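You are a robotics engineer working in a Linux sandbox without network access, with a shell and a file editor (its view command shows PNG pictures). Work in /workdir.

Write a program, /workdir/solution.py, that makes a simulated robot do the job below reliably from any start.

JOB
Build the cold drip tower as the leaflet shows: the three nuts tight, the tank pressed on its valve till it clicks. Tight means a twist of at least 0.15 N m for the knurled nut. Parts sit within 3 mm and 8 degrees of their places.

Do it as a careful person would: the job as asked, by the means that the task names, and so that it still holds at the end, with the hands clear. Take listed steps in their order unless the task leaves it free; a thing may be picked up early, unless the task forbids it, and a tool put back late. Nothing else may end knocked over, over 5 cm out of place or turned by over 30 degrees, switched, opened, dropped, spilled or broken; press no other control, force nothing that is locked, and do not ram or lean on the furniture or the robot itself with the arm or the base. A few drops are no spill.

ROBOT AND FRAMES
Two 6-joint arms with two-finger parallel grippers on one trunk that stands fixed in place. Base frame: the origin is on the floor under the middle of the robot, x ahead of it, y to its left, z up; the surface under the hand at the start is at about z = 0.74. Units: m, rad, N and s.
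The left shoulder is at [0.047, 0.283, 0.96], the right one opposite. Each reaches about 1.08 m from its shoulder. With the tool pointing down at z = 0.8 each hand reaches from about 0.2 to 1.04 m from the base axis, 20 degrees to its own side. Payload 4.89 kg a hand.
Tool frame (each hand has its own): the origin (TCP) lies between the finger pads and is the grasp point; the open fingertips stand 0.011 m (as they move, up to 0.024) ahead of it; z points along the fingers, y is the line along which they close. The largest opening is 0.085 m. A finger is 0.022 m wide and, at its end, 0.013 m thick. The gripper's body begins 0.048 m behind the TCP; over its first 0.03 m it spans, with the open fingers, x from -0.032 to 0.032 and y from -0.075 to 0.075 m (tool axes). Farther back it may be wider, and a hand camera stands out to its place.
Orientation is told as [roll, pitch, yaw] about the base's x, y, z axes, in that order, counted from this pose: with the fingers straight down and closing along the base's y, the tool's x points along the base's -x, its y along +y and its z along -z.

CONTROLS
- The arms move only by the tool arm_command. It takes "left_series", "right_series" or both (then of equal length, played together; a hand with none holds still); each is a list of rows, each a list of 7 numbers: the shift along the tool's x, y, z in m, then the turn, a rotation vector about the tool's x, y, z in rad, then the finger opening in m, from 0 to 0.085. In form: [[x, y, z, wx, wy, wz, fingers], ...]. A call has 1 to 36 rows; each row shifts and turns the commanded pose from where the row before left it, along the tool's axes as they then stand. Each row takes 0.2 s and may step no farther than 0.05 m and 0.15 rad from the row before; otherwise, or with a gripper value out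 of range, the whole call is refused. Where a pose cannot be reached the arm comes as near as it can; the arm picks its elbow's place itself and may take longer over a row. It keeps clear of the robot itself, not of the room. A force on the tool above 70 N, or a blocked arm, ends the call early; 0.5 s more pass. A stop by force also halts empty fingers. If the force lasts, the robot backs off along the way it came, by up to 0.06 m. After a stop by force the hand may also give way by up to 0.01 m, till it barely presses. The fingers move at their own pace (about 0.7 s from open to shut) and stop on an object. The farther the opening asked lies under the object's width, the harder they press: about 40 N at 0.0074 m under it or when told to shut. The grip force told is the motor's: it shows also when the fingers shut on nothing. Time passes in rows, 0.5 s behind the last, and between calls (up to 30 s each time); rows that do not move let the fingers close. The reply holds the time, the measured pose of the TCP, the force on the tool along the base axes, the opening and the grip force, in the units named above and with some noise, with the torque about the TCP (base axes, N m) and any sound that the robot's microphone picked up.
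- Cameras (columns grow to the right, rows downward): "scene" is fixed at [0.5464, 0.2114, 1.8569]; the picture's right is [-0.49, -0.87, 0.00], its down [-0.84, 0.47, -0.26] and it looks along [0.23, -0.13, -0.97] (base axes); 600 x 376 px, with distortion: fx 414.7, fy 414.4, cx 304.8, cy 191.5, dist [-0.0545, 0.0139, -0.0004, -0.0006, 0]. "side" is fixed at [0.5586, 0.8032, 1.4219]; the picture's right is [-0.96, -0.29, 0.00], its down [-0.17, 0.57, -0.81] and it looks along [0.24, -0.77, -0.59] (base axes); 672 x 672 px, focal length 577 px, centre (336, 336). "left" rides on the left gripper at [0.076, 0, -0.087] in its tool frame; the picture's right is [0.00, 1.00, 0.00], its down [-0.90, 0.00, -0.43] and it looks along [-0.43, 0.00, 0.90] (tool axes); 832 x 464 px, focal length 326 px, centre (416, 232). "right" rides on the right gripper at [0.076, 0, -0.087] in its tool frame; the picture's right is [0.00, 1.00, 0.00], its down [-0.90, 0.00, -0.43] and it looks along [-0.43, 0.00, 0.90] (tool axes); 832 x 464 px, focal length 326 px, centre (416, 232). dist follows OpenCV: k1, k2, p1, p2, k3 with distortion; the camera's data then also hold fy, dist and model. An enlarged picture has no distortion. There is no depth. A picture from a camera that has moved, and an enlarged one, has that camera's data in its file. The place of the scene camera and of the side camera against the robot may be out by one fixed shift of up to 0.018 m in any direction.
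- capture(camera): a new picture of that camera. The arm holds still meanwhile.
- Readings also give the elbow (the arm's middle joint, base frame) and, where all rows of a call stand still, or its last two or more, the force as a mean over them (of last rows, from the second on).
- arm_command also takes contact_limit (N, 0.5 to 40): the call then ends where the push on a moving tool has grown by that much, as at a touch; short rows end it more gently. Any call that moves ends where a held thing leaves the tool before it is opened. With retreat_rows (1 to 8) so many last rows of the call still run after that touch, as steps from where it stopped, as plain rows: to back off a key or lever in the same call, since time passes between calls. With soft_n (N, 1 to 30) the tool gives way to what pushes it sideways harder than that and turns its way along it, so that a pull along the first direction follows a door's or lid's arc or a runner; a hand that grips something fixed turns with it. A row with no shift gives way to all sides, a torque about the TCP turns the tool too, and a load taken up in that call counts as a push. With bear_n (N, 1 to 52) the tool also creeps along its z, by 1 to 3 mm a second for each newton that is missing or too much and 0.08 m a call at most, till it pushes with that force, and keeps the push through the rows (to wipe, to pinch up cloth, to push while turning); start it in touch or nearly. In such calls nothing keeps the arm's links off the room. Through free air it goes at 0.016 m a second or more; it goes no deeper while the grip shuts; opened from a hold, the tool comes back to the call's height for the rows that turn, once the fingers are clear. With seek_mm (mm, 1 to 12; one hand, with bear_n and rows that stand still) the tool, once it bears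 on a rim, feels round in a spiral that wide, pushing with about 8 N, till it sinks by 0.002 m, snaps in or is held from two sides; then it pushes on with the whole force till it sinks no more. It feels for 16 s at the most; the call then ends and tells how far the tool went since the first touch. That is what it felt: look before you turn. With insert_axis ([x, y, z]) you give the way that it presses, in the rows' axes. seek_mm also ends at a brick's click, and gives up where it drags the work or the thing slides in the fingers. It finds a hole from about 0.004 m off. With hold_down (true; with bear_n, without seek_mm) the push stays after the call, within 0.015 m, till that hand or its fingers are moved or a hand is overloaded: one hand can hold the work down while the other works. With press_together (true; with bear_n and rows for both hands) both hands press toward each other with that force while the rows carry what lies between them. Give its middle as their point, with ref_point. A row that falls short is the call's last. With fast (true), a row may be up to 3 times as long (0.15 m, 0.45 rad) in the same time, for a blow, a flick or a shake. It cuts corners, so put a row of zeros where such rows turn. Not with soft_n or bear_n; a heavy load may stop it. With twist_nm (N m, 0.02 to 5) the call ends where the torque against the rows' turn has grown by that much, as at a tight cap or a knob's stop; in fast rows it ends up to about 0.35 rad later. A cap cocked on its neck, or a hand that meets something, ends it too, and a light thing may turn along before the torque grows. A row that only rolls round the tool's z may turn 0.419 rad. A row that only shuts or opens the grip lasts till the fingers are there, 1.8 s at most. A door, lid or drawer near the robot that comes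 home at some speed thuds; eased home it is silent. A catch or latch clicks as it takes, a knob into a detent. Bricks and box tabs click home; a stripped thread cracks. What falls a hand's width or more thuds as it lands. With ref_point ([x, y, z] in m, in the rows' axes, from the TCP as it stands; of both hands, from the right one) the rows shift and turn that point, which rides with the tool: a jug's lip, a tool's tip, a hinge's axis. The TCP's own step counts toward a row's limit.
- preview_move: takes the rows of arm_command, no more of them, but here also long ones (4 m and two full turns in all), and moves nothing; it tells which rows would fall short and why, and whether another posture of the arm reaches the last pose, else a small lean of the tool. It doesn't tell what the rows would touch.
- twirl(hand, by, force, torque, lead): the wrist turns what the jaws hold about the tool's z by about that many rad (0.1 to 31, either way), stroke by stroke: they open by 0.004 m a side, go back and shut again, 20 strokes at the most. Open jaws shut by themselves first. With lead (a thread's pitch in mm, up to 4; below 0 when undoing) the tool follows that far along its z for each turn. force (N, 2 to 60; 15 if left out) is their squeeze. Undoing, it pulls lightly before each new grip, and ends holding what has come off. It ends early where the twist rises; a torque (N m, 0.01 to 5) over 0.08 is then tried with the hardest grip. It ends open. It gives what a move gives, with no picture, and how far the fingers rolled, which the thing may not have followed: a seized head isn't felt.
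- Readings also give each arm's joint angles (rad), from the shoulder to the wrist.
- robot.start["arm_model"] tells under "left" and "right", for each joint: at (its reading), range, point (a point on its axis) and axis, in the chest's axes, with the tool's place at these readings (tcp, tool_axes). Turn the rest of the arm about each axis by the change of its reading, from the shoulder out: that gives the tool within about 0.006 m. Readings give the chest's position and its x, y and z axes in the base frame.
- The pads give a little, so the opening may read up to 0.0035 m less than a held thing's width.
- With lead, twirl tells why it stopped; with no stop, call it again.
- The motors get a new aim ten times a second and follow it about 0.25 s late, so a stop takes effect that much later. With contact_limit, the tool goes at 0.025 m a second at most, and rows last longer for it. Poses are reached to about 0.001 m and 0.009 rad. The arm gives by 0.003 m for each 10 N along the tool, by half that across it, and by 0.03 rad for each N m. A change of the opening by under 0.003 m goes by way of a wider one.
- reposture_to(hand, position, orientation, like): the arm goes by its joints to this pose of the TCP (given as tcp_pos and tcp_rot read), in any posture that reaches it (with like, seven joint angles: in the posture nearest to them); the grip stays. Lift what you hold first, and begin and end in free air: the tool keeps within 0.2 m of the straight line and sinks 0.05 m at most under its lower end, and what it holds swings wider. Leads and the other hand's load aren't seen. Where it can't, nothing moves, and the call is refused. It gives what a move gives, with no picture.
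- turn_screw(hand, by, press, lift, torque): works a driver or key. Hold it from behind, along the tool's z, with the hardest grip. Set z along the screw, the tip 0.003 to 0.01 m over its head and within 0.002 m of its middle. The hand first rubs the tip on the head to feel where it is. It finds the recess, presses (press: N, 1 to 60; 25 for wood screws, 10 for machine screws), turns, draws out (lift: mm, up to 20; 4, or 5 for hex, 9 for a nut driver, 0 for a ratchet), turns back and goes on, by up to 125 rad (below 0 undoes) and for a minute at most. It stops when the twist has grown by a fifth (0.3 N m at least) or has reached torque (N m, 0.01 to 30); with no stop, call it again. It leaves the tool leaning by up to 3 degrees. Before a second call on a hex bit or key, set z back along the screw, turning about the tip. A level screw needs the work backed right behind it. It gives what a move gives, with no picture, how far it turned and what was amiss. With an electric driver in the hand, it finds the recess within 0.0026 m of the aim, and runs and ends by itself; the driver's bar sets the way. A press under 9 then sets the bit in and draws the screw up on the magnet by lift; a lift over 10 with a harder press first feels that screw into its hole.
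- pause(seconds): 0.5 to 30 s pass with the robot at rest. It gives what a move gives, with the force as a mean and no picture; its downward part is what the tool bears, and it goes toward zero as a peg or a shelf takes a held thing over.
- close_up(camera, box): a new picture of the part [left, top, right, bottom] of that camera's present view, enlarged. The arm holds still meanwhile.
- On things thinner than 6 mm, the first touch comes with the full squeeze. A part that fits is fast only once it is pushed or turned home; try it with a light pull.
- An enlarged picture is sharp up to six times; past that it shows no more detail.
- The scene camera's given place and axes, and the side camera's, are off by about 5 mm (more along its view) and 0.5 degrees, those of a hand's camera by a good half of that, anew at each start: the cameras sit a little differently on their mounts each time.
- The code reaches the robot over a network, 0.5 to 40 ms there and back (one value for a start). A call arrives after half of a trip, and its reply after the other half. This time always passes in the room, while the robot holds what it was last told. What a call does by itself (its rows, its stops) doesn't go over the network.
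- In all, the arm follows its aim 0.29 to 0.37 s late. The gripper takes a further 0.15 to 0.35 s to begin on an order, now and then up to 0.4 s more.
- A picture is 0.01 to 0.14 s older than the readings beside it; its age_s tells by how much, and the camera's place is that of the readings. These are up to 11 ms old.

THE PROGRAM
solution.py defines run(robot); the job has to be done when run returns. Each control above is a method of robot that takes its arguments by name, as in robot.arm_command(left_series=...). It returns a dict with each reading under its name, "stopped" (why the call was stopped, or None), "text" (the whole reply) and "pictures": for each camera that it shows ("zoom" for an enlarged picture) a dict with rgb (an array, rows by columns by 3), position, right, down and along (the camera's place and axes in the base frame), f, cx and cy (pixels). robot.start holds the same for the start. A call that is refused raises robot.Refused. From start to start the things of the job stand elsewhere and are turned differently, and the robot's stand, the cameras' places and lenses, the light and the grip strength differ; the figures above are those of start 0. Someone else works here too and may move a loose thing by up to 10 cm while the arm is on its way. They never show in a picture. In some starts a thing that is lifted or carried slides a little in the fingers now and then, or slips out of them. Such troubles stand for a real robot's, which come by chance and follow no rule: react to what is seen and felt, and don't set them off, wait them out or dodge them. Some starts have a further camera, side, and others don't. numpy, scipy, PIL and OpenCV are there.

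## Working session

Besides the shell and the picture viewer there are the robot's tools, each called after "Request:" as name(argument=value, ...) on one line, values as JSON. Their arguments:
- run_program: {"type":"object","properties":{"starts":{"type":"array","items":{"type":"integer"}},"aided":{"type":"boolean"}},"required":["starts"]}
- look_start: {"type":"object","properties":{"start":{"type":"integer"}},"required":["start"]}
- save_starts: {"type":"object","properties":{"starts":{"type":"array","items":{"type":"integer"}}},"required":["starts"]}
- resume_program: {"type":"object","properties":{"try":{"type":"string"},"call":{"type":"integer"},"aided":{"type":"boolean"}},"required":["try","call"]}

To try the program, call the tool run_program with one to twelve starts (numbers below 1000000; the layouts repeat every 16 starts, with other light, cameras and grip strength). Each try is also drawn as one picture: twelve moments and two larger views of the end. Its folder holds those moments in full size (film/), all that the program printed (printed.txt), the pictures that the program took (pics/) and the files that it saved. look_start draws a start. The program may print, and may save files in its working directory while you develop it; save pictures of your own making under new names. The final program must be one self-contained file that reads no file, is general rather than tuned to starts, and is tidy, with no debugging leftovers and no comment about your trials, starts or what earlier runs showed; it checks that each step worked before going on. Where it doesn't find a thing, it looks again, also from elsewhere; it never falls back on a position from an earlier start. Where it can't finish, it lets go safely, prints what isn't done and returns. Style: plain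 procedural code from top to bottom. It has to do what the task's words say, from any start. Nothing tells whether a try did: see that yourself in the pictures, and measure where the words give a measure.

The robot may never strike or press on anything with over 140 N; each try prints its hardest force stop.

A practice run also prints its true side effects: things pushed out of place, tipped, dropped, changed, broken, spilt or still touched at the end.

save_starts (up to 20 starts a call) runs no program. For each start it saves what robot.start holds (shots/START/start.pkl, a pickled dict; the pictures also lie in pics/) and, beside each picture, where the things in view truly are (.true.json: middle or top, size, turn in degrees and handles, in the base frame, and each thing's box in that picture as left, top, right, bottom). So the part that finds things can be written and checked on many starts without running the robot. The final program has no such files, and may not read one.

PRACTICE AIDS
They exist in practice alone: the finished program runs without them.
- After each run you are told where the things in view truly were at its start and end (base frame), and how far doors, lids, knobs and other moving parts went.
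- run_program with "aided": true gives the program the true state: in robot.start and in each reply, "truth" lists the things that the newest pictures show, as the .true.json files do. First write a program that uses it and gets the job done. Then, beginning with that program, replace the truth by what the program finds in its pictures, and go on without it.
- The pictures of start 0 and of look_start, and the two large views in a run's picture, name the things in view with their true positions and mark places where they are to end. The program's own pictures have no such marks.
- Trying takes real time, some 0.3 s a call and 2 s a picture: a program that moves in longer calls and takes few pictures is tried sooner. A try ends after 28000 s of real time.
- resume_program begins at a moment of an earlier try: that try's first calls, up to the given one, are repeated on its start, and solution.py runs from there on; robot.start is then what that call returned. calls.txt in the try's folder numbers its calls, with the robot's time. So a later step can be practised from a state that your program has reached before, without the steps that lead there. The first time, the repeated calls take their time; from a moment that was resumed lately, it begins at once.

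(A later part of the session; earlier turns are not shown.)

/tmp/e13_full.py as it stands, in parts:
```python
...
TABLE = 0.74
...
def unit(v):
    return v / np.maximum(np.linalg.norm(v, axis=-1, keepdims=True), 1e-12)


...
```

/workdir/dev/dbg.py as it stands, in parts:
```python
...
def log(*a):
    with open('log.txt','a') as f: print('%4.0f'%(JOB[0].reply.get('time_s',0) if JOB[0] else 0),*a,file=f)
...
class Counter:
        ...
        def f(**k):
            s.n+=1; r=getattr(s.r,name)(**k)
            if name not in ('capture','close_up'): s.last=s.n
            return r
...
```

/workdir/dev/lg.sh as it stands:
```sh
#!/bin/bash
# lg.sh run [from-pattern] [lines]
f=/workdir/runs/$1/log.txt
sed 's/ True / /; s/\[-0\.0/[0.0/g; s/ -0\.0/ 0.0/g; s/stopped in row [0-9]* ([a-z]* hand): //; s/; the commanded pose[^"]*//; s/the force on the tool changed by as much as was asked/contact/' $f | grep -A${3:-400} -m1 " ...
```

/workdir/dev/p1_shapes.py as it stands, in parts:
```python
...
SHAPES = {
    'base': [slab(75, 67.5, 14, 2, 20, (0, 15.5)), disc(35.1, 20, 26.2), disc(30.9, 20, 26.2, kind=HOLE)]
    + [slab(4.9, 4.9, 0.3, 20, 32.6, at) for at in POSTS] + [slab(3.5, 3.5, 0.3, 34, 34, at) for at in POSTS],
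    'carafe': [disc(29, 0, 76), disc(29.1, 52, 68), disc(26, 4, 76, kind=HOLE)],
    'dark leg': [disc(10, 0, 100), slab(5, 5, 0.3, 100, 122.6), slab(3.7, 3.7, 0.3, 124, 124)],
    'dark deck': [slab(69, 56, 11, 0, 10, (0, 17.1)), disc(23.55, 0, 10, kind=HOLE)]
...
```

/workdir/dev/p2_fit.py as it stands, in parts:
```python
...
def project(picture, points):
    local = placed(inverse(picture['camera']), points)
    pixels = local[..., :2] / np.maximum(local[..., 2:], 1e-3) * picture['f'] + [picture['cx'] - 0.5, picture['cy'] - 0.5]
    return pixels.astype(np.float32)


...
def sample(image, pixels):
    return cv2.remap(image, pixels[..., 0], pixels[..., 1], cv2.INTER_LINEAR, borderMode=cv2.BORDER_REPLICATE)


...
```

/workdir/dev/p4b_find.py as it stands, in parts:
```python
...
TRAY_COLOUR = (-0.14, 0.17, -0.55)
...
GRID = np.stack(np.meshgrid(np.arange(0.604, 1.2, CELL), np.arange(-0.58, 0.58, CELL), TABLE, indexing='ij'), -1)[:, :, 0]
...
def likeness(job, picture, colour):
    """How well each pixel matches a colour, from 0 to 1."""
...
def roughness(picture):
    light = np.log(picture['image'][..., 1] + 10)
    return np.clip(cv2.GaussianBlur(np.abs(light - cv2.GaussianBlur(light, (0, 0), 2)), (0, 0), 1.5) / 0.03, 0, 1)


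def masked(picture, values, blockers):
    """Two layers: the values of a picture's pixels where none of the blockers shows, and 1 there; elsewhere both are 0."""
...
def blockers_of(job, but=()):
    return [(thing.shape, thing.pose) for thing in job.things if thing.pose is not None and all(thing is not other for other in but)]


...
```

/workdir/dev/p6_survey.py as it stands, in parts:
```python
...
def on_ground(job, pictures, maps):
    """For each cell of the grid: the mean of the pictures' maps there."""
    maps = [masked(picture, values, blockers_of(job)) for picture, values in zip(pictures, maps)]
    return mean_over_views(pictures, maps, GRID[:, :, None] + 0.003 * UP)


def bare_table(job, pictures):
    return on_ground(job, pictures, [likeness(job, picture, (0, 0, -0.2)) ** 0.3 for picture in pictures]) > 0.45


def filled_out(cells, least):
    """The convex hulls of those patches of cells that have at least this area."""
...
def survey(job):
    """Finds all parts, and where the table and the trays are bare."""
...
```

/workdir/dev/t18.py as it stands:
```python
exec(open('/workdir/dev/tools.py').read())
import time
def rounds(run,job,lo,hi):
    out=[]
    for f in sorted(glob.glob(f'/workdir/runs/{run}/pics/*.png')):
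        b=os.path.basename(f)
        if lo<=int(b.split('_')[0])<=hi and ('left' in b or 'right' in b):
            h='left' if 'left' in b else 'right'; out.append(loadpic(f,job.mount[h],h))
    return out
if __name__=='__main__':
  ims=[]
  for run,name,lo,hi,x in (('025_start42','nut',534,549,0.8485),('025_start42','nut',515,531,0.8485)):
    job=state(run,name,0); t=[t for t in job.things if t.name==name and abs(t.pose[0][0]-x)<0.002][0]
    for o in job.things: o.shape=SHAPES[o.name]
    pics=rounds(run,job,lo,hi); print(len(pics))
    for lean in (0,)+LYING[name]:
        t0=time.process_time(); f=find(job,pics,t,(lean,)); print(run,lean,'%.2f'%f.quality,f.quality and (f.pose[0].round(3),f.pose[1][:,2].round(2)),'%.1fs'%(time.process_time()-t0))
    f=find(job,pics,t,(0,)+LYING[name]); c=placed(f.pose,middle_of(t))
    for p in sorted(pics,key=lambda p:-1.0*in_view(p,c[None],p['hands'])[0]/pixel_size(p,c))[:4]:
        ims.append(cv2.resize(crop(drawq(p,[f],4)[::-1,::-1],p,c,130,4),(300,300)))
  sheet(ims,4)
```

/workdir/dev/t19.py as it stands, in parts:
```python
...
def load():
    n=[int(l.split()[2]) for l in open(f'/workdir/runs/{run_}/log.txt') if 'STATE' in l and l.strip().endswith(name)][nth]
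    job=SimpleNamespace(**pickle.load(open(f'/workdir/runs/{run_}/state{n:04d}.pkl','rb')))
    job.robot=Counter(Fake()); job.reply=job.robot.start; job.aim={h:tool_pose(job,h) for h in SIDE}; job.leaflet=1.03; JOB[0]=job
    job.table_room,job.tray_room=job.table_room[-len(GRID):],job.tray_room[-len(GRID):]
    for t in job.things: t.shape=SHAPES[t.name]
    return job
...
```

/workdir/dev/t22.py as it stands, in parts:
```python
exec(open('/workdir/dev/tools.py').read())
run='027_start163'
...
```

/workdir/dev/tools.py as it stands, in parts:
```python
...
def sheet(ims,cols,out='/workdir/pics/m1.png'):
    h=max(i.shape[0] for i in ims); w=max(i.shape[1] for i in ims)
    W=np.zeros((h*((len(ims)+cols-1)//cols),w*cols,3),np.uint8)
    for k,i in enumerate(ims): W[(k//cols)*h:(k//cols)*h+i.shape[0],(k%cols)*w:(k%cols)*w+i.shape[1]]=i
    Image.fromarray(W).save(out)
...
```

```bash
cd /workdir; dev/lg.sh 028_start172 "MOVE nut" 45 230; echo; dev/lg.sh 028_start167 "MOVE nut" 100 200 | tail -n 32
```

```text
 189 == MOVE nut [855.1 -99.6 738.6] y-0.2 l4.4 to [700.0 -340.0 745.0] y-0.2 l0.0
 196   hover n81 n85 d [-0.1 -0.3 0.0] l0.1 
 202   pick False right tilt 0 w24  gap 0.042 0.1
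 207   hover n82 n93 d [-1.0 -0.8 0.0] l2.5 
 213   pick False right tilt 3 w24  gap 0.0421 0.1
 217   hover n82 n97 d [1.1 0.4 0.0] l1.5 
 223   pick False right tilt 29 w24  gap 0.0421 0.0
 227   hover n83 n87 d [-0.8 -0.8 0.0] l0.1 
 244   pick right tilt 15 w24  gap 0.0238 25.2
 250   meas3 H99 moved [-4.3 1.0 1.6] seat moved [0.0 0.0 0.0] off [-6.4 0.2 15.0] y0.0 l5.6 
 252   meas4 H99 moved [0.0 -0.1 0.1] seat moved [0.0 0.0 0.0] off [-1.1 -0.2 13.2] y0.0 l0.2 
 263   lower [-0.7 0.0 1.0] from [-0.5 -0.1 2.4] F [0.0, -0.2, 1.2] stop
 266   meas5 n83 moved [0.3 -0.1 -0.5] seat moved [0.0 0.0 0.0] off [0.3 -0.1 -0.5] y0.0 l1.4 
 266   => nut [700.3 -340.1 744.5] y59.4 l1.4 seat [0.3 -0.1 -0.5]
 266   STATE 126 base
 266 == MOVE base [793.9 15.6 740.5] y-90.1 l0.5 to [748.0 -52.0 740.0] y-90.0 l0.0
 315   look_again base b25 b28 b91 b81 [838.8 -4.2 740.1] y-88.8 l0.2
 315   hover False  d [45.0 -19.8 -0.4] l0.2 TRUE[0.7 -0.1 -0.1] y-89 l0
 324   hover b87 b87 d [-0.4 0.3 0.0] l0.2 TRUE[1.1 -0.4 -0.1] y-89 l0
 338     ! right ['the held thing left the tool
 340   pick False right tilt 0 w70  gap 0.0803 0.0
 342   hover b41 b86 d [-9.5 2.4 0.0] l0.3 TRUE[0.6 0.3 -0.1] y-89 l0
 354     ! right ['the held thing left the tool
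 356   pick False right tilt 0 w70  gap 0.0804 0.0
 363   hover b43 b86 d [-9.1 1.2 0.0] l0.2 TRUE[0.7 0.1 -0.1] y-89 l0
 374     ! left ['the held thing left the tool
 377   pick False left tilt 0 w70  gap 0.0805 0.0
 378   hover b87 b87 d [-0.9 0.9 0.0] l0.1 TRUE[0.6 0.2 -0.1] y-89 l0
 389   pick left tilt 0 w70  gap 0.0674 25.7
 391   meas6 H83 moved [0.0 -0.5 -1.1] seat moved [0.0 0.0 0.0] off [0.0 1.7 14.1] y0.2 l0.4 TRUE[0.5 0.3 -0.1] y-90 l0
 400   lower [0.4 -0.6 -0.9] from [0.3 -0.3 2.0] F [-0.1, -0.4, -8.0] stop
 403   meas7 b86 moved [-0.2 -0.1 -0.8] seat moved [0.0 0.0 0.0] off [-0.2 -0.1 -0.8] y0.2 l0.5 TRUE[0.7 0.1 0.8] y-90 l0
 403   => base [747.8 -52.1 739.2] y-89.8 l0.5 seat [-0.2 -0.1 -0.8]
 403   STATE 204 carafe
 403 == MOVE carafe [1114.2 -378.7 740.2] y-0.2 l0.3 to [748.0 -52.2 759.2] y-89.8 l0.0
 412   hover c77 c67 d [-1.4 -0.3 0.0] l0.0 TRUE[2.3 0.0 -0.2] y-117 l0
 424   pick right tilt 50 w58  gap 0.056 23.0
 434   meas8 H79 b81 moved [2.7 0.4 -2.3] seat moved [-0.5 -0.2 0.2] off [3.9 -1.9 19.6] y0.0 l0.4 TRUE[0.6 0.2 -0.1] y-120 l1
 439   meas9 H79 b86 moved [0.1 0.0 -0.1] seat moved [0.0 -0.1 0.0] off [-0.1 -0.3 9.0] y0.0 l0.1 TRUE[0.6 0.7 -0.5] y-120 l0
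 447   lower [-0.8 0.1 0.3] from [0.3 -0.2 8.5] F [0.0, -0.9, 1.1] stop
 451   meas10 c76 b82 moved [-0.9 0.2 0.3] seat moved [0.0 0.1 0.0] off [-0.8 0.2 0.3] y0.0 l0.1 TRUE[1.4 0.2 0.2] y-120 l0
 451   => carafe [746.6 -52.2 759.8] y-0.1 l0.1 seat [-0.8 0.2 0.3]
 451   STATE 231 dark leg
 451 == MOVE dark leg [927.2 -184.9 746.6] y90.1 l0.0 to [803.5 -52.0 759.4] y-89.7 l0.0
 459   hover d95 d97 d [-0.8 -0.2 0.0] l0.0 TRUE[1.6 0.1 -1.6] y-90 l0
 471   pick right tilt 15 w10  gap 0.0098 25.6

1284     TW l [717.3 108.0 996.4] F [0.3, 0.1, -0.6] T [0.04, 0.01, 0.0] gap 0.0346 0.0 ['fingers rolled: 0.716', 'strokes: 2', 'stopped: the twist at the wrist rose to the torque asked for']
1284    twirl 0.2 dl57:-93 pl57:-97 dl108:-93 pl108:-98 dl4:-91 pl4:-91 pd56:-89 kn57:-162
1293   meas46 n77 p75 p97 moved [0.1 -0.8 -0.8] seat moved [0.1 -0.5 0.6] off [-0.2 0.0 -1.0] y0.0 l0.8 
1293   => tight dl57:-93 pl57:-97 dl108:-93 pl108:-98 dl4:-91 pl4:-91 pd56:-89 kn57:-162
1293   STATE 570 nut
1293 == MOVE nut [670.6 233.0 738.7] y-0.0 l2.5 to [717.3 1.6 971.9] y90.1 l0.0
1304   hover n80 n88 d [-0.3 -0.2 0.0] l1.5 
1313   pick False left tilt 2 w24  gap 0.0428 0.0
1317   hover n87 n85 d [0.3 0.1 0.0] l0.0 
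1330   pick left tilt 0 w24  gap 0.0236 26.3
1340   meas47 H79 p95 p94 moved [-0.3 0.2 1.3] seat moved [-1.1 2.5 -0.1] off [0.4 -2.4 21.1] y0.0 l0.7 
1346   meas48 H79 p78 p94 moved [-0.1 0.5 0.1] seat moved [0.1 0.2 0.1] off [-0.1 0.2 6.6] y0.0 l0.2 
1354   lower [-0.6 0.2 -1.3] from [-0.1 0.2 7.4] F [0.7, 0.3, 1.5] stop
1358   meas49 n75 p87 p100 moved [-0.4 0.2 -1.3] seat moved [-0.2 0.0 0.7] off [-0.2 0.2 -1.9] y0.0 l0.4 
1358   => nut [716.0 4.5 970.7] y45.0 l0.4 seat [-0.2 0.2 -1.9]
1358 == TIGHTEN variant 1 leg y [4] dl56:-93 pl56:-98 dl108:-94 pl108:-98 dl5:-92 pl4:-91 pd56:-89 kn56:-162
1437     TW l [716.6 5.1 997.0] F [0.5, 0.1, 0.1] T [0.01, 0.0, 0.01] gap 0.0358 0.0 ['fingers rolled: 18.5', 'strokes: 7']
1437    twirl 0.04 dl56:-94 pl57:-98 dl108:-94 pl108:-98 dl5:-94 pl5:-98 pd57:-89 kn57:-162
1505     TW l [716.9 3.8 995.0] F [0.5, 0.1, 0.1] T [0.0, 0.03, 0.01] gap 0.0358 0.0 ['fingers rolled: 15.708', 'strokes: 6']
1505    twirl 0.04 dl56:-94 pl56:-98 dl108:-94 pl108:-98 dl5:-94 pl5:-98 pd56:-89 kn56:-162
1542     TW l [717.0 4.0 994.5] F [-0.1, -0.5, -0.5] T [0.01, 0.03, 0.01] gap 0.0358 0.2 ['fingers rolled: 3.159', 'strokes: 4', 'stopped: the twist at the wrist rose to the torque asked for']
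1542    twirl 0.04 dl56:-94 pl57:-98 dl108:-94 pl108:-98 dl5:-94 pl4:-98 pd57:-89 kn57:-162
1543     grip l [717.0 4.0 994.5] F [0.8, -0.4, -0.6] T [0.03, 0.04, 0.04] gap 0.0239 26.5 []
1547     rolled 11.2 l [717.0 3.9 994.6] F [0.7, 0.2, 0.7] T [0.01, 0.02, 0.05] gap 0.0239 26.6 []
1547     dl56:-94 pl57:-97 dl108:-94 pl108:-98 dl4:-94 pl4:-98 pd56:-89 kn57:-162
1556     rolled -39.5 l [716.6 3.4 989.8] F [-0.2, 0.5, 14.1] T [0.03, 0.0, 0.06] gap 0.022 22.4 []
1556     dl56:-94 pl56:-98 dl108:-94 pl108:-98 dl4:-94 pl4:-98 pd56:-90 kn56:-163
1558    open dl56:-94 pl56:-98 dl108:-94 pl108:-98 dl5:-94 pl4:-98 pd56:-90 kn56:-163
1571     TW l [716.9 3.1 990.2] F [0.5, -0.8, -0.1] T [0.02, 0.03, 0.0] gap 0.0346 0.0 ['fingers rolled: 0.14', 'strokes: 2', 'stopped: the twist at the wrist rose to the torque asked for']
1571    twirl 0.2 dl57:-93 pl57:-97 dl108:-93 pl108:-98 dl5:-94 pl4:-98 pd57:-89 kn57:-162
1577   meas50 n70 p77 p100 moved [0.7 -2.3 0.0] seat moved [0.5 0.0 -1.2] off [0.0 -2.2 -4.5] y0.0 l2.3 
1584 END cpu 124
```

```bash
cd /workdir/runs/028_start172; ls | head -30; awk '$0 ~ / (19[0-9]|20[0-9]|21[0-9])\.[0-9]+ /' calls.txt | head -30 | cut -c1-260; head -5 calls.txt | cut -c1-200
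```

```text
calls.txt
film
film.png
log.txt
pics
printed.txt
rec001.pkl
rec002.pkl
rec003.pkl
rec004.pkl
rec005.pkl
rec006.pkl
rec007.pkl
rec008.pkl
rec009.pkl
rec010.pkl
rec011.pkl
rec012.pkl
rec013.pkl
rec014.pkl
rec015.pkl
rec016.pkl
rec017.pkl
rec018.pkl
rec019.pkl
rec020.pkl
rec021.pkl
rec022.pkl
rec023.pkl
rec024.pkl
80 195.5 s arm_command
81 195.5 s close_up
82 196.9 s arm_command
83 199.1 s arm_command
84 200.0 s arm_command
85 201.5 s arm_command
86 207.1 s arm_command
87 207.1 s close_up
88 208.4 s arm_command
89 210.7 s arm_command
90 211.6 s arm_command
91 213.2 s arm_command
92 216.8 s arm_command
93 216.8 s close_up
94 218.1 s arm_command
1 1.6 s arm_command
2 3.8 s arm_command
3 3.8 s capture
4 7.2 s arm_command
5 7.2 s capture
```

```bash
cd /workdir/runs; grep -h -B3 "pick False" 027_*/log.txt 028_*/log.txt | grep -v "STATE\|=>" | grep -B2 "w24" | cut -c1-150 | head -90
```

```text
  27 == MOVE nut [798.8 142.9 739.6] y-0.3 l4.5 to [724.0 -196.0 745.0] y-0.3 l0.0
  62   hover True n87 n90 d [0.2 -1.1 -2.0] l0.1 TRUE[-1.0 0.2 2.4] y-89 l0
  70   pick False left tilt 15 w24  gap 0.0424 0.0
--
  28 == MOVE nut [798.5 142.9 740.2] y-0.2 l3.8 to [724.0 -196.0 745.0] y-0.2 l0.0
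  62   hover True n89 n90 d [-1.5 -0.6 0.0] l0.2 TRUE[1.0 -0.3 -0.2] y-89 l0
  72   pick False left tilt 15 w24  gap 0.0424 0.1
--
 798   hover False  d [-85.2 7.6 -0.2] l1.4 TRUE[-0.4 0.8 1.2] y171 l0
 805   hover True n78 n84 d [-0.9 0.8 0.0] l2.6 TRUE[0.4 0.1 1.2] y171 l0
 816   pick False left tilt 3 w24  gap 0.0417 0.0
--
1293 == MOVE nut [670.6 233.0 738.7] y-0.0 l2.5 to [717.3 1.6 971.9] y90.1 l0.0
1304   hover True n80 n88 d [-0.3 -0.2 0.0] l1.5 
1313   pick False left tilt 2 w24  gap 0.0428 0.0
--
 189 == MOVE nut [855.1 -99.6 738.6] y-0.2 l4.4 to [700.0 -340.0 745.0] y-0.2 l0.0
 196   hover True n81 n85 d [-0.1 -0.3 0.0] l0.1 
 202   pick False right tilt 0 w24  gap 0.042 0.1
 207   hover True n82 n93 d [-1.0 -0.8 0.0] l2.5 
 213   pick False right tilt 3 w24  gap 0.0421 0.1
 217   hover True n82 n97 d [1.1 0.4 0.0] l1.5 
 223   pick False right tilt 29 w24  gap 0.0421 0.0
--
 908 == MOVE nut [804.3 140.6 740.5] y-0.3 l4.2 to [667.3 34.7 971.5] y90.9 l0.0
 918   hover True n85 n92 d [-2.0 -0.1 0.0] l2.7 
 929   pick False left tilt 3 w24  gap 0.0426 0.1
--
1186 == MOVE nut [616.6 205.5 739.4] y-0.0 l1.9 to [741.7 -7.9 971.0] y92.5 l0.0
1191   hover True n88 n89 d [-0.2 -0.1 0.0] l0.1 
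1200   pick False right tilt 0 w24  gap 0.0422 0.0
1206   hover True n93 n93 d [-0.2 0.4 0.0] l0.0 
1215   pick False left tilt 0 w24  gap 0.0426 0.0
1222   hover True n83 n85 d [0.4 -0.4 0.0] l0.1 
1230   pick False right tilt 0 w24  gap 0.0422 0.1
```

```bash
cd /workdir/runs/028_start172; ls pics | head -60 | tr '\n' ' '; ls film; cat ../../dev/tools.py | head -60
```

```text
000_left.json 000_left.png 000_right.json 000_right.png 000_scene.json 000_scene.png 000_side.json 000_side.png 003_left.json 003_left.png 006_left.json 006_left.png 008_left.json 008_left.png 011_left.json 011_left.png 015_right.json 015_right.png 017_right.json 017_right.png 020_right.json 020_right.png 022_right.json 022_right.png 026_left.json 026_left.png 029_left.json 029_left.png 031_left.json 031_left.png 034_left.json 034_left.png 038_right.json 038_right.png 040_right.json 040_right.png 043_right.json 043_right.png 045_right.json 045_right.png 049_zoom.json 049_zoom.png 052_zoom.json 052_zoom.png 055_left.json 055_left.png 057_left.json 057_left.png 060_left.json 060_left.png 062_left.json 062_left.png 066_right.json 066_right.png 068_right.json 068_right.png 070_right.json 070_right.png 073_right.json 073_right.png 00_0s.png
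01_76s.png
02_173s.png
03_272s.png
04_430s.png
05_660s.png
06_1018s.png
07_1185s.png
08_1230s.png
09_1282s.png
10_1335s.png
11_1366s.png
import sys,json,glob,pickle,os
from PIL import Image
for f in sorted(glob.glob('/workdir/dev/p[0-8]*_*.py')): exec(open(f).read())
def loadpic(png,mount=None,hand=None):
    d=json.load(open(png[:-4]+'.json')); rgb=np.array(Image.open(png).convert('RGB'))
    R=Rotation.from_matrix(np.array([d['right'],d['down'],d['along']]).T).as_matrix()
    return dict(pose=(np.array(d['position']),R),camera=on_mount((np.array(d['position']),R),np.zeros(6) if mount is None else mount),f=d['f'],cx=d['cx'],cy=d['cy'],mount=np.zeros(6) if mount is None else mount,rgb=rgb,image=cv2.GaussianBlur(rgb.astype(np.float32),(0,0),0.7),hands=[(hand_shape(OPEN),chain((np.array(d['position']),R),inverse(CAMERA)))],hand=hand or ('left' if 'left' in png else 'right'))
def draw(pic,items,others=(),up=1):
    im=(255*(pic['rgb']/255.)**0.7).astype(np.uint8)
    im=cv2.resize(im,None,fx=up,fy=up,interpolation=cv2.INTER_CUBIC)
    for k,(shape,pose) in enumerate(items):
        pts=visible_edges(pic,shape,pose,list(others)+[it for j,it in enumerate(items) if j!=k])[0]
        if len(pts)==0: continue
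        for u,v in (project(pic,placed(pose,pts))+0.5)*up-0.5:
            cv2.circle(im,(int(u*16),int(v*16)),14,[(0,255,255),(255,0,255),(0,255,0)][k%3],-1,cv2.LINE_AA,4)
    return im
def crop(im,pic,P,half,up=1):
    u,v=(project(pic,np.array([P]))[0]*up).astype(int)
    big=np.pad(im,((half,half),(half,half),(0,0)))
    u=np.clip(u,0,im.shape[1]); v=np.clip(v,0,im.shape[0])
    return big[v:v+2*half,u:u+2*half][::-1,::-1]
def sheet(ims,cols,out='/workdir/pics/m1.png'):
    h=max(i.shape[0] for i in ims); w=max(i.shape[1] for i in ims)
    W=np.zeros((h*((len(ims)+cols-1)//cols),w*cols,3),np.uint8)
    for k,i in enumerate(ims): W[(k//cols)*h:(k//cols)*h+i.shape[0],(k%cols)*w:(k%cols)*w+i.shape[1]]=i
    Image.fromarray(W).save(out)
NAMES={'tower base':'base','coffee carafe':'carafe','filter cup':'cup','filter sieve':'sieve','shower plate':'plate','drip valve':'valve','tank lid':'lid','knurled nut':'nut'}
def true_pose(t):
    n=NAMES.get(t['name'],t['name']); yaw=np.radians(t['yaw'])
    off={'base':15.5,'dark deck':17.1,'pale deck':17.1}.get(n,0)*MM
    p=np.array([t['centre'][0],t['centre'][1],t['foot_top_z'][0]])-turn(UP*yaw)@[0,off,0]
    return n,(p,turn(UP*yaw))
def truths(s):
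    seen={}
    for f in sorted(glob.glob(f'/workdir/shots/{s%16}/pics/*.true.json')):
        for t in json.load(open(f))['things']: seen[(t['name'],tuple(t['centre']))]=t
    return [true_pose(t) for t in seen.values()]
def refine_shape(name,groups,params,iters=4):
    """groups: list of (pics,pose); params: list of lists of (prism,field) that change together"""
    shape=[list(p) for p in SHAPES[name]]; poses=[g[1] for g in groups]
    for it in range(iters):
        A=[];b=[];w=[]; n=len(params); G=len(groups)
        for gi,(pics,_) in enumerate(groups):
            pose=poses[gi]
            for pic in pics:
                eye=pic['camera'][0]; le=placed(inverse(pose),eye)
                pts,tan=model_edges(shape,le); own=np.concatenate([[k]*len(model_edges([p],le)[0]) for k,p in enumerate(shape)])
                seen=in_view(pic,placed(pose,pts),[(shape,pose)]+pic['hands'])
                if seen.sum()<5: continue
                pts,tan,own=pts[seen],tan[seen],own[seen]
                width=[0.9,0.6,0.35,0.25,0.25,0.25][it]*MM
                P,N,S=edge_profiles(pic,(pts,tan),pose,3*width); off,wt=edge_offsets(S,3*width,width)
                J=np.zeros((len(P),n+4*G)); Nl=N@pose[1]
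                for k,grp in enumerate(params):
                    for (pi,fld) in grp:
                        m=own==pi; pr=shape[pi]
                        if fld=='r':
                            flat=np.abs(tan[:,2])<0.5
                            out=np.where(flat[:,None],np.cross(tan,UP),unit((pts-[pr[1],pr[2],0])*[1,1,0]))
                            J[m,k]+=(out*Nl).sum(1)[m]
```

```bash
cd /workdir; python3 - <<'E'
exec(open('dev/tools.py').read())
ims=[np.array(Image.open(f'runs/028_start172/pics/{n}_zoom.png').convert('RGB').resize((520,290))) for n in ('081','087','093')]
ims.append(np.array(Image.open('runs/028_start172/film/02_173s.png').convert('RGB').resize((520,390))))
sheet(ims,2)
E
```

```text
Traceback (most recent call last):
  File "<stdin>", line 2, in <module>
FileNotFoundError: [Errno 2] No such file or directory: 'runs/028_start172/pics/081_zoom.png'
```

```bash
cd /workdir; ls runs/028_start172/pics | grep png | sed -n 26,45p | tr '\n' ' '; grep -n "capture\|close_up" runs/028_start172/calls.txt | sed -n 24,36p
```

```text
062_left.png 066_right.png 068_right.png 070_right.png 073_right.png 077_zoom.png 079_zoom.png 083_zoom.png 091_zoom.png 098_zoom.png 101_zoom.png 108_zoom.png 114_zoom.png 121_zoom.png 137_zoom.png 139_zoom.png 152_zoom.png 156_zoom.png 158_left.png 160_left.png 54:54 124.7 s capture
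56:56 128.3 s capture
58:58 131.7 s capture
61:61 140.2 s close_up
63:63 147.1 s close_up
66:66 166.7 s close_up
73:73 180.8 s close_up
79:79 188.9 s close_up
81:81 195.5 s close_up
87:87 207.1 s close_up
93:93 216.8 s close_up
99:99 227.1 s close_up
113:113 250.1 s close_up
```

```bash
cd /workdir; python3 - <<'E'
exec(open('dev/tools.py').read())
import glob
fs=sorted(glob.glob('runs/028_start172/pics/*_zoom.png'))
idx=[l.split()[0] for l in open('runs/028_start172/calls.txt') if 'close_up' in l]
print(list(zip(idx,[f[-12:-9] for f in fs]))[:14])
sel=[fs[idx.index(n)] for n in ('81','87','93')]
ims=[np.array(Image.open(f).convert('RGB').resize((520,290))) for f in sel]
ims.append(np.array(Image.open('runs/028_start172/film/02_173s.png').convert('RGB').resize((520,390))))
sheet(ims,2)
E
```

```text
[('39', '049'), ('41', '052'), ('61', '077'), ('63', '079'), ('66', '083'), ('73', '091'), ('79', '098'), ('81', '101'), ('87', '108'), ('93', '114'), ('99', '121'), ('113', '137'), ('115', '139'), ('127', '152')]
```

View /workdir/pics/m1.png

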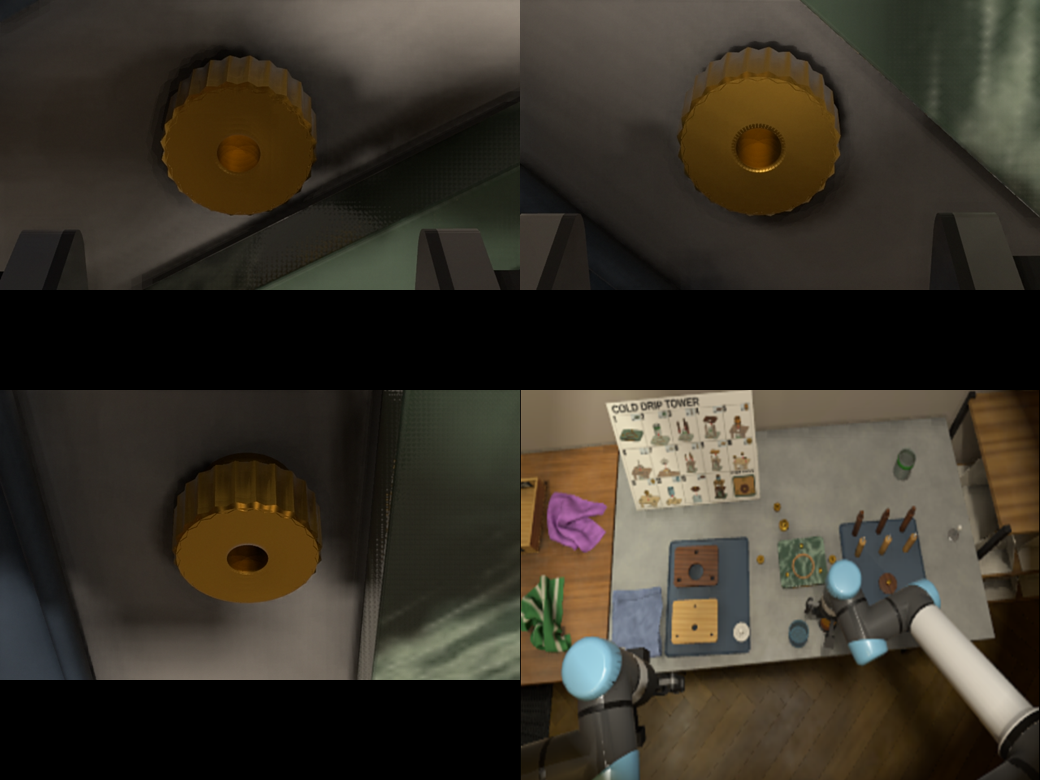

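```bash
cd /workdir; python3 - <<'E'
import json,glob
seen={}
for f in sorted(glob.glob('shots/12/pics/*.true.json')):
    for t in json.load(open(f))['things']: seen[t['name']]=t
for n,t in seen.items(): print(n,{k:v for k,v in t.items() if k in('centre','size','foot_top_z','yaw')})
E
cat > dev/t26.py <<'E'
exec(open('/workdir/dev/tools.py').read())
import re
ims=[]
for r in sorted(glob.glob('/workdir/runs/028_*')):
    L=open(r+'/log.txt').read().split('\n')
    fs=sorted(glob.glob(r+'/pics/*_zoom.png')); ts=[float(l.split()[1]) for l in open(r+'/calls.txt') if 'close_up' in l]
    for k,l in enumerate(L):
        if 'pick False' in l and 'w24' in l and '172' not in r:
            t=float(l.split()[0]); j=max(i for i,x in enumerate(ts) if x<t-1)
            im=np.array(Image.open(fs[j]).convert('RGB').resize((416,232))); im=(255*(im/255.)**0.6).astype(np.uint8)
            cv2.putText(im,r[-3:]+' %d'%t,(5,20),0,0.7,(255,255,255),2); ims.append(im)
            print(r[-3:],[(x.split()[1]) for x in open(r+'/calls.txt') if ts[j]<=float(x.split()[1])<=t+0.6])
sheet(ims,3)
E
python3 dev/t26.py
```

```text
tower base {'centre': [0.811, 0.015, 0.757], 'size': [0.15, 0.135, 0.034], 'yaw': -90.0, 'foot_top_z': [0.74, 0.774]}
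dark leg {'centre': [0.928, -0.345, 0.807], 'size': [0.02, 0.02, 0.124], 'yaw': -90.0, 'foot_top_z': [0.745, 0.869]}
pale leg {'centre': [0.866, -0.345, 0.798], 'size': [0.02, 0.02, 0.107], 'yaw': -90.0, 'foot_top_z': [0.745, 0.852]}
dark deck {'centre': [0.866, 0.333, 0.766], 'size': [0.138, 0.112, 0.01], 'yaw': -92.0, 'foot_top_z': [0.761, 0.771]}
pale deck {'centre': [0.716, 0.338, 0.766], 'size': [0.138, 0.112, 0.01], 'yaw': -92.0, 'foot_top_z': [0.761, 0.771]}
coffee carafe {'centre': [1.115, -0.379, 0.778], 'size': [0.058, 0.058, 0.076], 'yaw': -117.0, 'foot_top_z': [0.74, 0.816]}
filter cup {'centre': [0.682, -0.061, 0.773], 'size': [0.056, 0.056, 0.066], 'yaw': -37.0, 'foot_top_z': [0.74, 0.806]}
filter sieve {'centre': [0.897, -0.516, 0.767], 'size': [0.038, 0.038, 0.054], 'yaw': -74.0, 'foot_top_z': [0.74, 0.794]}
shower plate {'centre': [0.68, 0.201, 0.756], 'size': [0.049, 0.049, 0.023], 'yaw': -61.0, 'foot_top_z': [0.745, 0.768]}
drip valve {'centre': [0.962, 0.047, 0.761], 'size': [0.032, 0.032, 0.042], 'yaw': -73.0, 'foot_top_z': [0.74, 0.782]}
tank lid {'centre': [0.772, -0.268, 0.756], 'size': [0.059, 0.059, 0.023], 'yaw': -160.0, 'foot_top_z': [0.745, 0.768]}
knurled nut {'centre': [1.027, 0.065, 0.748], 'size': [0.024, 0.024, 0.016], 'yaw': 31.0, 'foot_top_z': [0.74, 0.756]}
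163 ['62.1', '63.2', '65.7', '66.8', '67.8', '69.1', '69.9', '71.6']
167 ['804.9', '804.9', '806.2', '808.7', '809.8', '810.9', '812.0', '813.2', '814.1', '815.8']
167 ['1303.5', '1303.5', '1304.9', '1307.4', '1308.5', '1310.1', '1311.0', '1312.9']
173 ['917.6', '917.6', '918.9', '921.3', '922.4', '923.5', '924.5', '925.9', '926.8', '928.6']
174 ['1191.1', '1192.2', '1194.7', '1195.8', '1196.9', '1197.8', '1199.5']
174 ['1205.7', '1205.7', '1206.9', '1209.4', '1210.5', '1211.6', '1212.7', '1213.6', '1215.3']
174 ['1221.5', '1221.5', '1222.8', '1225.3', '1226.4', '1227.7', '1228.5', '1230.2']
```

View /workdir/pics/m1.png

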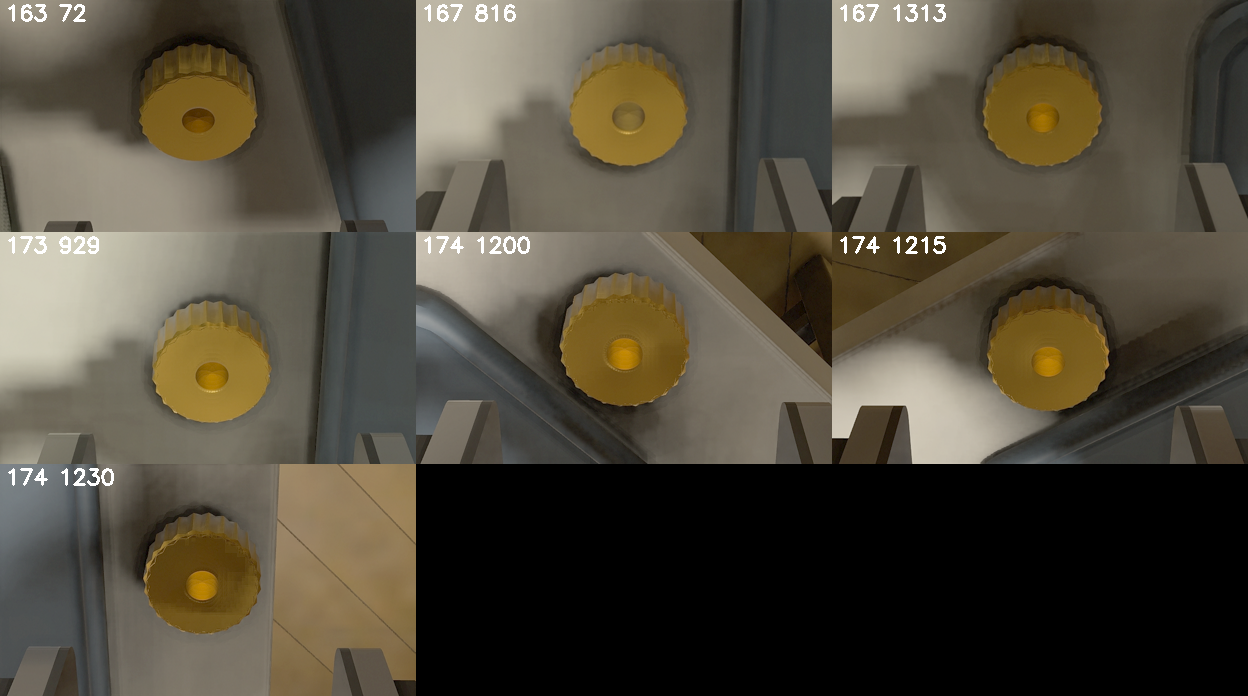

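```bash
cd /workdir; cat dev/t15.py; cat dev/t20.py; cat dev/t17.py; cat dev/t19.py
```

```text
exec(open('/workdir/dev/t14.py').read().split("if __name__=='__main__':\n  S=")[0])
COUNT={'nut':3,'dark leg':3,'pale leg':3}
def mkjob(pics):
    job=SimpleNamespace(things=[SimpleNamespace(name=n,shape=SHAPES[n],pose=None,hand=None,built=False,barred=[]) for n in COLOURS for k in range(COUNT.get(n,1))])
    job.white={h:table_colour([p for p in pics if p['hand']==h]).astype(np.float32) for h in SIDE}
    job.leaflet=1.03; job.on_table=filled_out(bare_table(job,pics),0.05)
    return job
if __name__=='__main__':
  out={}
  for s in map(int,sys.argv[1:]):
    pics=old_survey(s); job=mkjob(pics); T=truths(s); row=[]; t0=time.process_time()
    for t in job.things:
        f=find(job,pics,t,table_top(job,1.015))
        if f is None: row.append(t.name+' NONE'); continue
        t.pose=f.pose; c=[p for n,p in T if n==t.name]
        e=min([np.linalg.norm(p[0]-f.pose[0]) for p in c]+[1])*1000
        row.append('%s %.0f%s'%(''.join(w[0] for w in t.name.split()) if ' ' in t.name else t.name[:4],f.quality*100,'' if e<3.5 else ('(%.0f)'%e if e<20 else '?')))
    print(s,'%.0fs'%(time.process_time()-t0),*row); out[s]=[(t.name,t.pose) for t in job.things]
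    pickle.dump(out[s],open(f'/tmp/found{s}.pkl','wb'))
exec(open('/workdir/dev/t18.py').read().split("if __name__")[0])
run='027_start164'
job=state(run,'carafe',0); t=[t for t in job.things if t.name=='carafe'][0]
pics=rounds(run,job,54,73); print(len(pics))
c=np.array([0.827,-0.453,0.778])
t.pose=None
f=find(job,pics,t,table_top(job,1.11),(0,90)); print(f.quality,f.pose[0],f.pose[1][:,2])
for sc,p in candidates(job,pics,t,resting_poses(t,0),table_top(job,1.11)): print('%.2f'%sc,p[0].round(3))
i,j=int((c[0]-0.604)/CELL),int((c[1]+0.58)/CELL); print('on table',job.on_table[i,j], GRID[job.on_table][:,1].min())
ims=[]
for p in pics[4:]:
    ims.append(cv2.resize(crop(cv2.resize(show(p)[::-1,::-1].copy(),None,fx=2,fy=2),p,c,150,2),(300,300)))
for n in ('050','076','079'):
    ims.append(cv2.resize(show(loadpic(f'/workdir/runs/{run}/pics/{n}_zoom.png')),(300,168)))
m=np.zeros((300,300,3),np.uint8); m[:149,:290]=job.on_table[::-1,::-1,None][:149,:290]*255; ims.append(m)
sheet(ims,4)
print([(o.name,o.pose[0].round(3)) for o in job.things if o.pose is not None and o.pose[0][1]<-0.3])
close=[loadpic(f'/workdir/runs/{run}/pics/{n}_zoom.png',job.mount['right'],'right') for n in ('076','079')]
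t.pose=f.pose
near = np.linalg.norm((GRID - placed(f.pose, colour_points(t).mean(0)))[..., :2], axis=2) < 0.025
g=find(job,pics,t,near,(0,90),close); print(g.quality,g.pose[0],g.pose[1][:,2])
h=refit(job,close,t,f.pose,2*MM,0.02,0); print(h.quality,h.pose[0])
sheet([drawq(p,[h]) for p in close],1)
mark_apart(job,close,t,g,0.7*MM); print(g.quality)
# dry run with the survey replaced by stored poses and all fits succeeding
import sys,os,json,glob,pickle
s=int(sys.argv[1]); os.makedirs('/tmp/f_start%d'%s,exist_ok=True); os.chdir('/tmp/f_start%d'%s); open('log.txt','w')
src=open('/workdir/dev/t6.py').read().split('for v in')[0]; exec(src)
V=pickle.load(open(sys.argv[2],'rb')) if len(sys.argv)>2 else None
def survey(job):
    JOB[0]=job
    pics=take_round(job)
    for t,(k,q) in zip(job.things,V['things']): t.pose=q
    job.table_room,job.tray_room=V['table_room'],V['tray_room']
def fit(pictures,shape,pose,*a,**k): return SimpleNamespace(pose=pose,quality=0.9,marks=[])
_ac=Fake.arm_command
def ac(s,**k):
    job=JOB[0]
    for h in SIDE:
        rows=k.get(h+'_series')
        if rows and 'contact_limit' in k and STOP[0] is not None: k[h+'_series']=[list(np.array(STOP[0])/36)+[0,0,0,rows[0][6]]]*36
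    r=_ac(s,**k)
    for h in SIDE:
        if k.get(h+'_series') and WID[0] and WID[0][0]==h and r[h+'_finger_gap']<WID[0][1]: r[h+'_finger_gap']=WID[0][1]-0.002
    return r
STOP=[None];WID=[None];Fake.arm_command=ac
_pu=pick_up
def pick_up(job,thing,hand,o): WID[0]=(hand,o.width); return _pu(job,thing,hand,o)
def lower(job,thing,place): straight(job,thing.hand,shifted(job.aim[thing.hand],-UP*(thing.pose[0][2]-seat_of(place)[0][2]))); return 0
_lg=let_go
def let_go(job,thing,h): WID[0]=None; _lg(job,thing,h)
Fake.twirl=lambda s,**k: dict(s.now,text='twist')
run(Fake()); os.system("grep -v 'meas[0-9]\\|lower\\|=> True' log.txt | cut -c1-110")
# dry recovery: python3 dev/t19.py run name nth trials seed
import sys,os,json,glob,pickle
run_,name,nth,N,seed=sys.argv[1],sys.argv[2],int(sys.argv[3]),int(sys.argv[4]),int(sys.argv[5])
sys.argv=['x','%d'%(900+seed)]
exec(open('/workdir/dev/t17.py').read().split('run(Fake())')[0])
def dump_state(*a): pass
def measure(*a): return True
def look(*a,**k): return None
def refit(job,p,t,pose,*a): return SimpleNamespace(pose=pose,quality=0.9,marks=[])
EV=[]
_m=move
def move(job,thing,place):
    r=_m(job,thing,place)
    if r: EV.append('P' if place.supports else ('L' if lean_of(place.pose)>1 else 'U'))
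    return r
rng=np.random.default_rng(seed)
def load():
    n=[int(l.split()[2]) for l in open(f'/workdir/runs/{run_}/log.txt') if 'STATE' in l and l.strip().endswith(name)][nth]
    job=SimpleNamespace(**pickle.load(open(f'/workdir/runs/{run_}/state{n:04d}.pkl','rb')))
    job.robot=Counter(Fake()); job.reply=job.robot.start; job.aim={h:tool_pose(job,h) for h in SIDE}; job.leaflet=1.03; JOB[0]=job
    job.table_room,job.tray_room=job.table_room[-len(GRID):],job.tray_room[-len(GRID):]
    for t in job.things: t.shape=SHAPES[t.name]
    return job
for k in range(N):
    job=load(); steps=leaflet_steps(job); thing,place=[s for s in steps if not s[0].built][0]
    while True:
        lean=rng.choice(LYING[thing.name]); yaw=rng.uniform(0,6.28); at=np.array([rng.uniform(0.63,1.0),rng.uniform(-0.45,0.3),TABLE])
        thing.pose=shifted(resting(thing,np.radians(lean),yaw),at)
        if parts_distance(job,points_of(thing),[thing]).min()>0.004 and points_of(thing)[:,0].min()>0.6: break
    EV.clear(); t0=time.process_time(); ok=False; gap=parts_distance(job,points_of(thing),[thing]).min(); d=np.linalg.norm((at-job.site[0])[:2])
    for attempt in range(4):
        if move(job,thing,place): ok=True; break
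        if attempt==3 or not set_aside(job,thing): break
    print(thing.name,lean,'%3.0f'%np.degrees(yaw),at[:2].round(2),'gap %.3f site %.2f'%(gap,d),''.join(EV),'OK' if ok else 'FAIL','%.0fs'%(time.process_time()-t0),flush=True)
```

```bash
cd /workdir; cat dev/t18.py | head -50; sed -n 60,120p dev/tools.py
```

```text
exec(open('/workdir/dev/tools.py').read())
import time
def rounds(run,job,lo,hi):
    out=[]
    for f in sorted(glob.glob(f'/workdir/runs/{run}/pics/*.png')):
        b=os.path.basename(f)
        if lo<=int(b.split('_')[0])<=hi and ('left' in b or 'right' in b):
            h='left' if 'left' in b else 'right'; out.append(loadpic(f,job.mount[h],h))
    return out
if __name__=='__main__':
  ims=[]
  for run,name,lo,hi,x in (('025_start42','nut',534,549,0.8485),('025_start42','nut',515,531,0.8485)):
    job=state(run,name,0); t=[t for t in job.things if t.name==name and abs(t.pose[0][0]-x)<0.002][0]
    for o in job.things: o.shape=SHAPES[o.name]
    pics=rounds(run,job,lo,hi); print(len(pics))
    for lean in (0,)+LYING[name]:
        t0=time.process_time(); f=find(job,pics,t,(lean,)); print(run,lean,'%.2f'%f.quality,f.quality and (f.pose[0].round(3),f.pose[1][:,2].round(2)),'%.1fs'%(time.process_time()-t0))
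    f=find(job,pics,t,(0,)+LYING[name]); c=placed(f.pose,middle_of(t))
    for p in sorted(pics,key=lambda p:-1.0*in_view(p,c[None],p['hands'])[0]/pixel_size(p,c))[:4]:
        ims.append(cv2.resize(crop(drawq(p,[f],4)[::-1,::-1],p,c,130,4),(300,300)))
  sheet(ims,4)
                            J[m,k]+=(out*Nl).sum(1)[m]
                        elif fld in('z0','z1'):
                            z=pr[6 if fld=='z0' else 7]; J[m&(np.abs(pts[:,2]-z)<1e-6),k]+=Nl[m&(np.abs(pts[:,2]-z)<1e-6),2]
                        elif fld=='x': J[m,k]+=Nl[m,0]*np.sign(pr[1])
                        elif fld=='y': J[m,k]+=Nl[m,1]
                J[:,n+4*gi:n+4*gi+3]=N; J[:,n+4*gi+3]=np.cross(P-pose[0],N)[:,2]
                A.append(J); b.append(off); w.append(wt)
        A=np.vstack(A); b=np.concatenate(b); w=np.concatenate(w)
        reg=np.diag([0.3]*n+[0.01,0.01,0.3,1e-5]*G)
        d=np.linalg.solve((A.T*w)@A+reg,(A.T*w)@b)
        for k,grp in enumerate(params):
            for pi,fld in grp:
                pr=shape[pi]
                if fld=='r': pr[3]+=d[k];pr[4]+=d[k];pr[5]=max(pr[5]+d[k],0.0002) if pr[5]>0.001 else pr[5]
                elif fld=='x': pr[1]+=d[k]*np.sign(pr[1])
                else: pr[{'y':2,'z0':6,'z1':7}[fld]]+=d[k]
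        for gi in range(G):
            e=d[n+4*gi:n+4*gi+4]; poses[gi]=(poses[gi][0]+e[:3],turn(UP*e[3])@poses[gi][1])
    print(name,'pose',np.round(poses[0][0],4))
    for p in shape: print('   ',p[0],np.round(np.array(p[1:])*1000,2))
    return shape,poses

def loadrec(run,k):
    r=pickle.load(open(f'/workdir/runs/{run}/rec{k:02d}.pkl','rb'))
    for p in r['pics']: p['rgb']=p['image']; p['image']=p['image'].astype(np.float32)
    return r
def show(p): return (255*(p['rgb']/255.)**0.7).astype(np.uint8)[::-1,::-1]
def runpic(run,name):
    V=pickle.load(open(f'/workdir/runs/{run}/survey.pkl','rb')); f=f'/workdir/runs/{run}/pics/{name}.png'
    d=json.load(open(f[:-4]+'.json')); hand=('left' if 'left' in name else 'right') if 'zoom' not in name else None
    return V,f
def drawq(pic,found,up=1):
    im=cv2.resize((255*(np.clip(pic['image'],0,255)/255.)**0.7).astype(np.uint8),None,fx=up,fy=up,interpolation=cv2.INTER_CUBIC)
    for f in found:
        for p,own,planes,w in f.marks:
            if p['image'] is not pic['image']: continue
            P=placed(f.pose,own); e=np.abs((placed(inverse(p['camera']),P)*planes).sum(1)); fine=max(1.5*pixel_size(p,f.pose[0]),0.3*MM)
            for (u,v),good in zip((project(pic,P)+0.5)*up-0.5,(w>0.05)&(e<0.7*fine)): cv2.circle(im,(int(u*16),int(v*16)),20,(0,255,0) if good else (255,0,0),-1,cv2.LINE_AA,4)
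    return im[::-1,::-1]
def rec(run,k):
    r=pickle.load(open(f'/workdir/runs/{run}/rec{k:03d}.pkl','rb'))
    for p in r['pics']: p['rgb']=cv2.imdecode(p['image'],1); p['image']=p['rgb'].astype(np.float32)
    r['job']=SimpleNamespace(things=[SimpleNamespace(name=n,shape=SHAPES[n],pose=p,hand=h) for n,p,h in r['things']]); r['thing']=r['job'].things[r['index']]
    return r
def state(run,tag,nth=0):
    n=[int(l.split()[2]) for l in open(f'/workdir/runs/{run}/log.txt') if 'STATE' in l and l.strip().endswith(tag)][nth]
    job=SimpleNamespace(**pickle.load(open(f'/workdir/runs/{run}/state{n:04d}.pkl','rb')))
    job.reply={h+'_finger_gap':job.gap[h] for h in SIDE}
    return job
```

```bash
cd /workdir; cat > dev/t27.py <<'E'
exec(open('/workdir/dev/t18.py').read().split("if __name__")[0])
ims=[]
for run in sys.argv[1:]:
    V=pickle.load(open(f'/workdir/runs/{run}/survey.pkl','rb'))
    job=SimpleNamespace(things=[SimpleNamespace(name=n,shape=SHAPES[n],pose=p,hand=None) for n,p in V['things']],mount=V['mount'],white=V['white'])
    pics=rounds(run,job,1,24)[:8]
    G=np.stack(np.meshgrid(np.arange(0.604,1.05,0.001),np.arange(-0.45,0.45,0.001),TABLE+0.005,indexing='ij'),-1)[:,:,0]
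    best=np.zeros(G.shape[:2]); im=np.zeros(G.shape[:2]+(3,))
    for p in pics:
        uv=project(p,G); m=masked(p,np.ones(p['image'].shape[:2]),blockers_of(job))[...,1]
        w=cv2.remap(m,uv[...,0],uv[...,1],cv2.INTER_LINEAR)*unit(p['camera'][0]-G)[...,2]
        c=sample(p['image'],uv); im[w>best]=c[w>best]; best=np.maximum(best,w)
    im=(255*(im/255)**0.6).astype(np.uint8)
    table = bare_table(job, pics)
    tray = on_ground(job, pics, [likeness(job, p, TRAY_COLOUR) ** 0.5 * (1 - roughness(p)) for p in pics]) > 0.3
    tray &= ~table
    for c in cv2.findContours(filled_out(tray,0.003).astype(np.uint8),cv2.RETR_EXTERNAL,cv2.CHAIN_APPROX_NONE)[0]:
        for j,i in c[::2,0]:
            cv2.circle(im,(int((GRID[i,j,1]+0.45)*1000),int((GRID[i,j,0]-0.604)*1000)),1,(255,0,0),-1)
    ims.append(im[::-1,::-1])
sheet(ims,2)
E
python3 dev/t27.py 028_start172 028_start174 028_start167 028_start169
```

```text
(no output)
```

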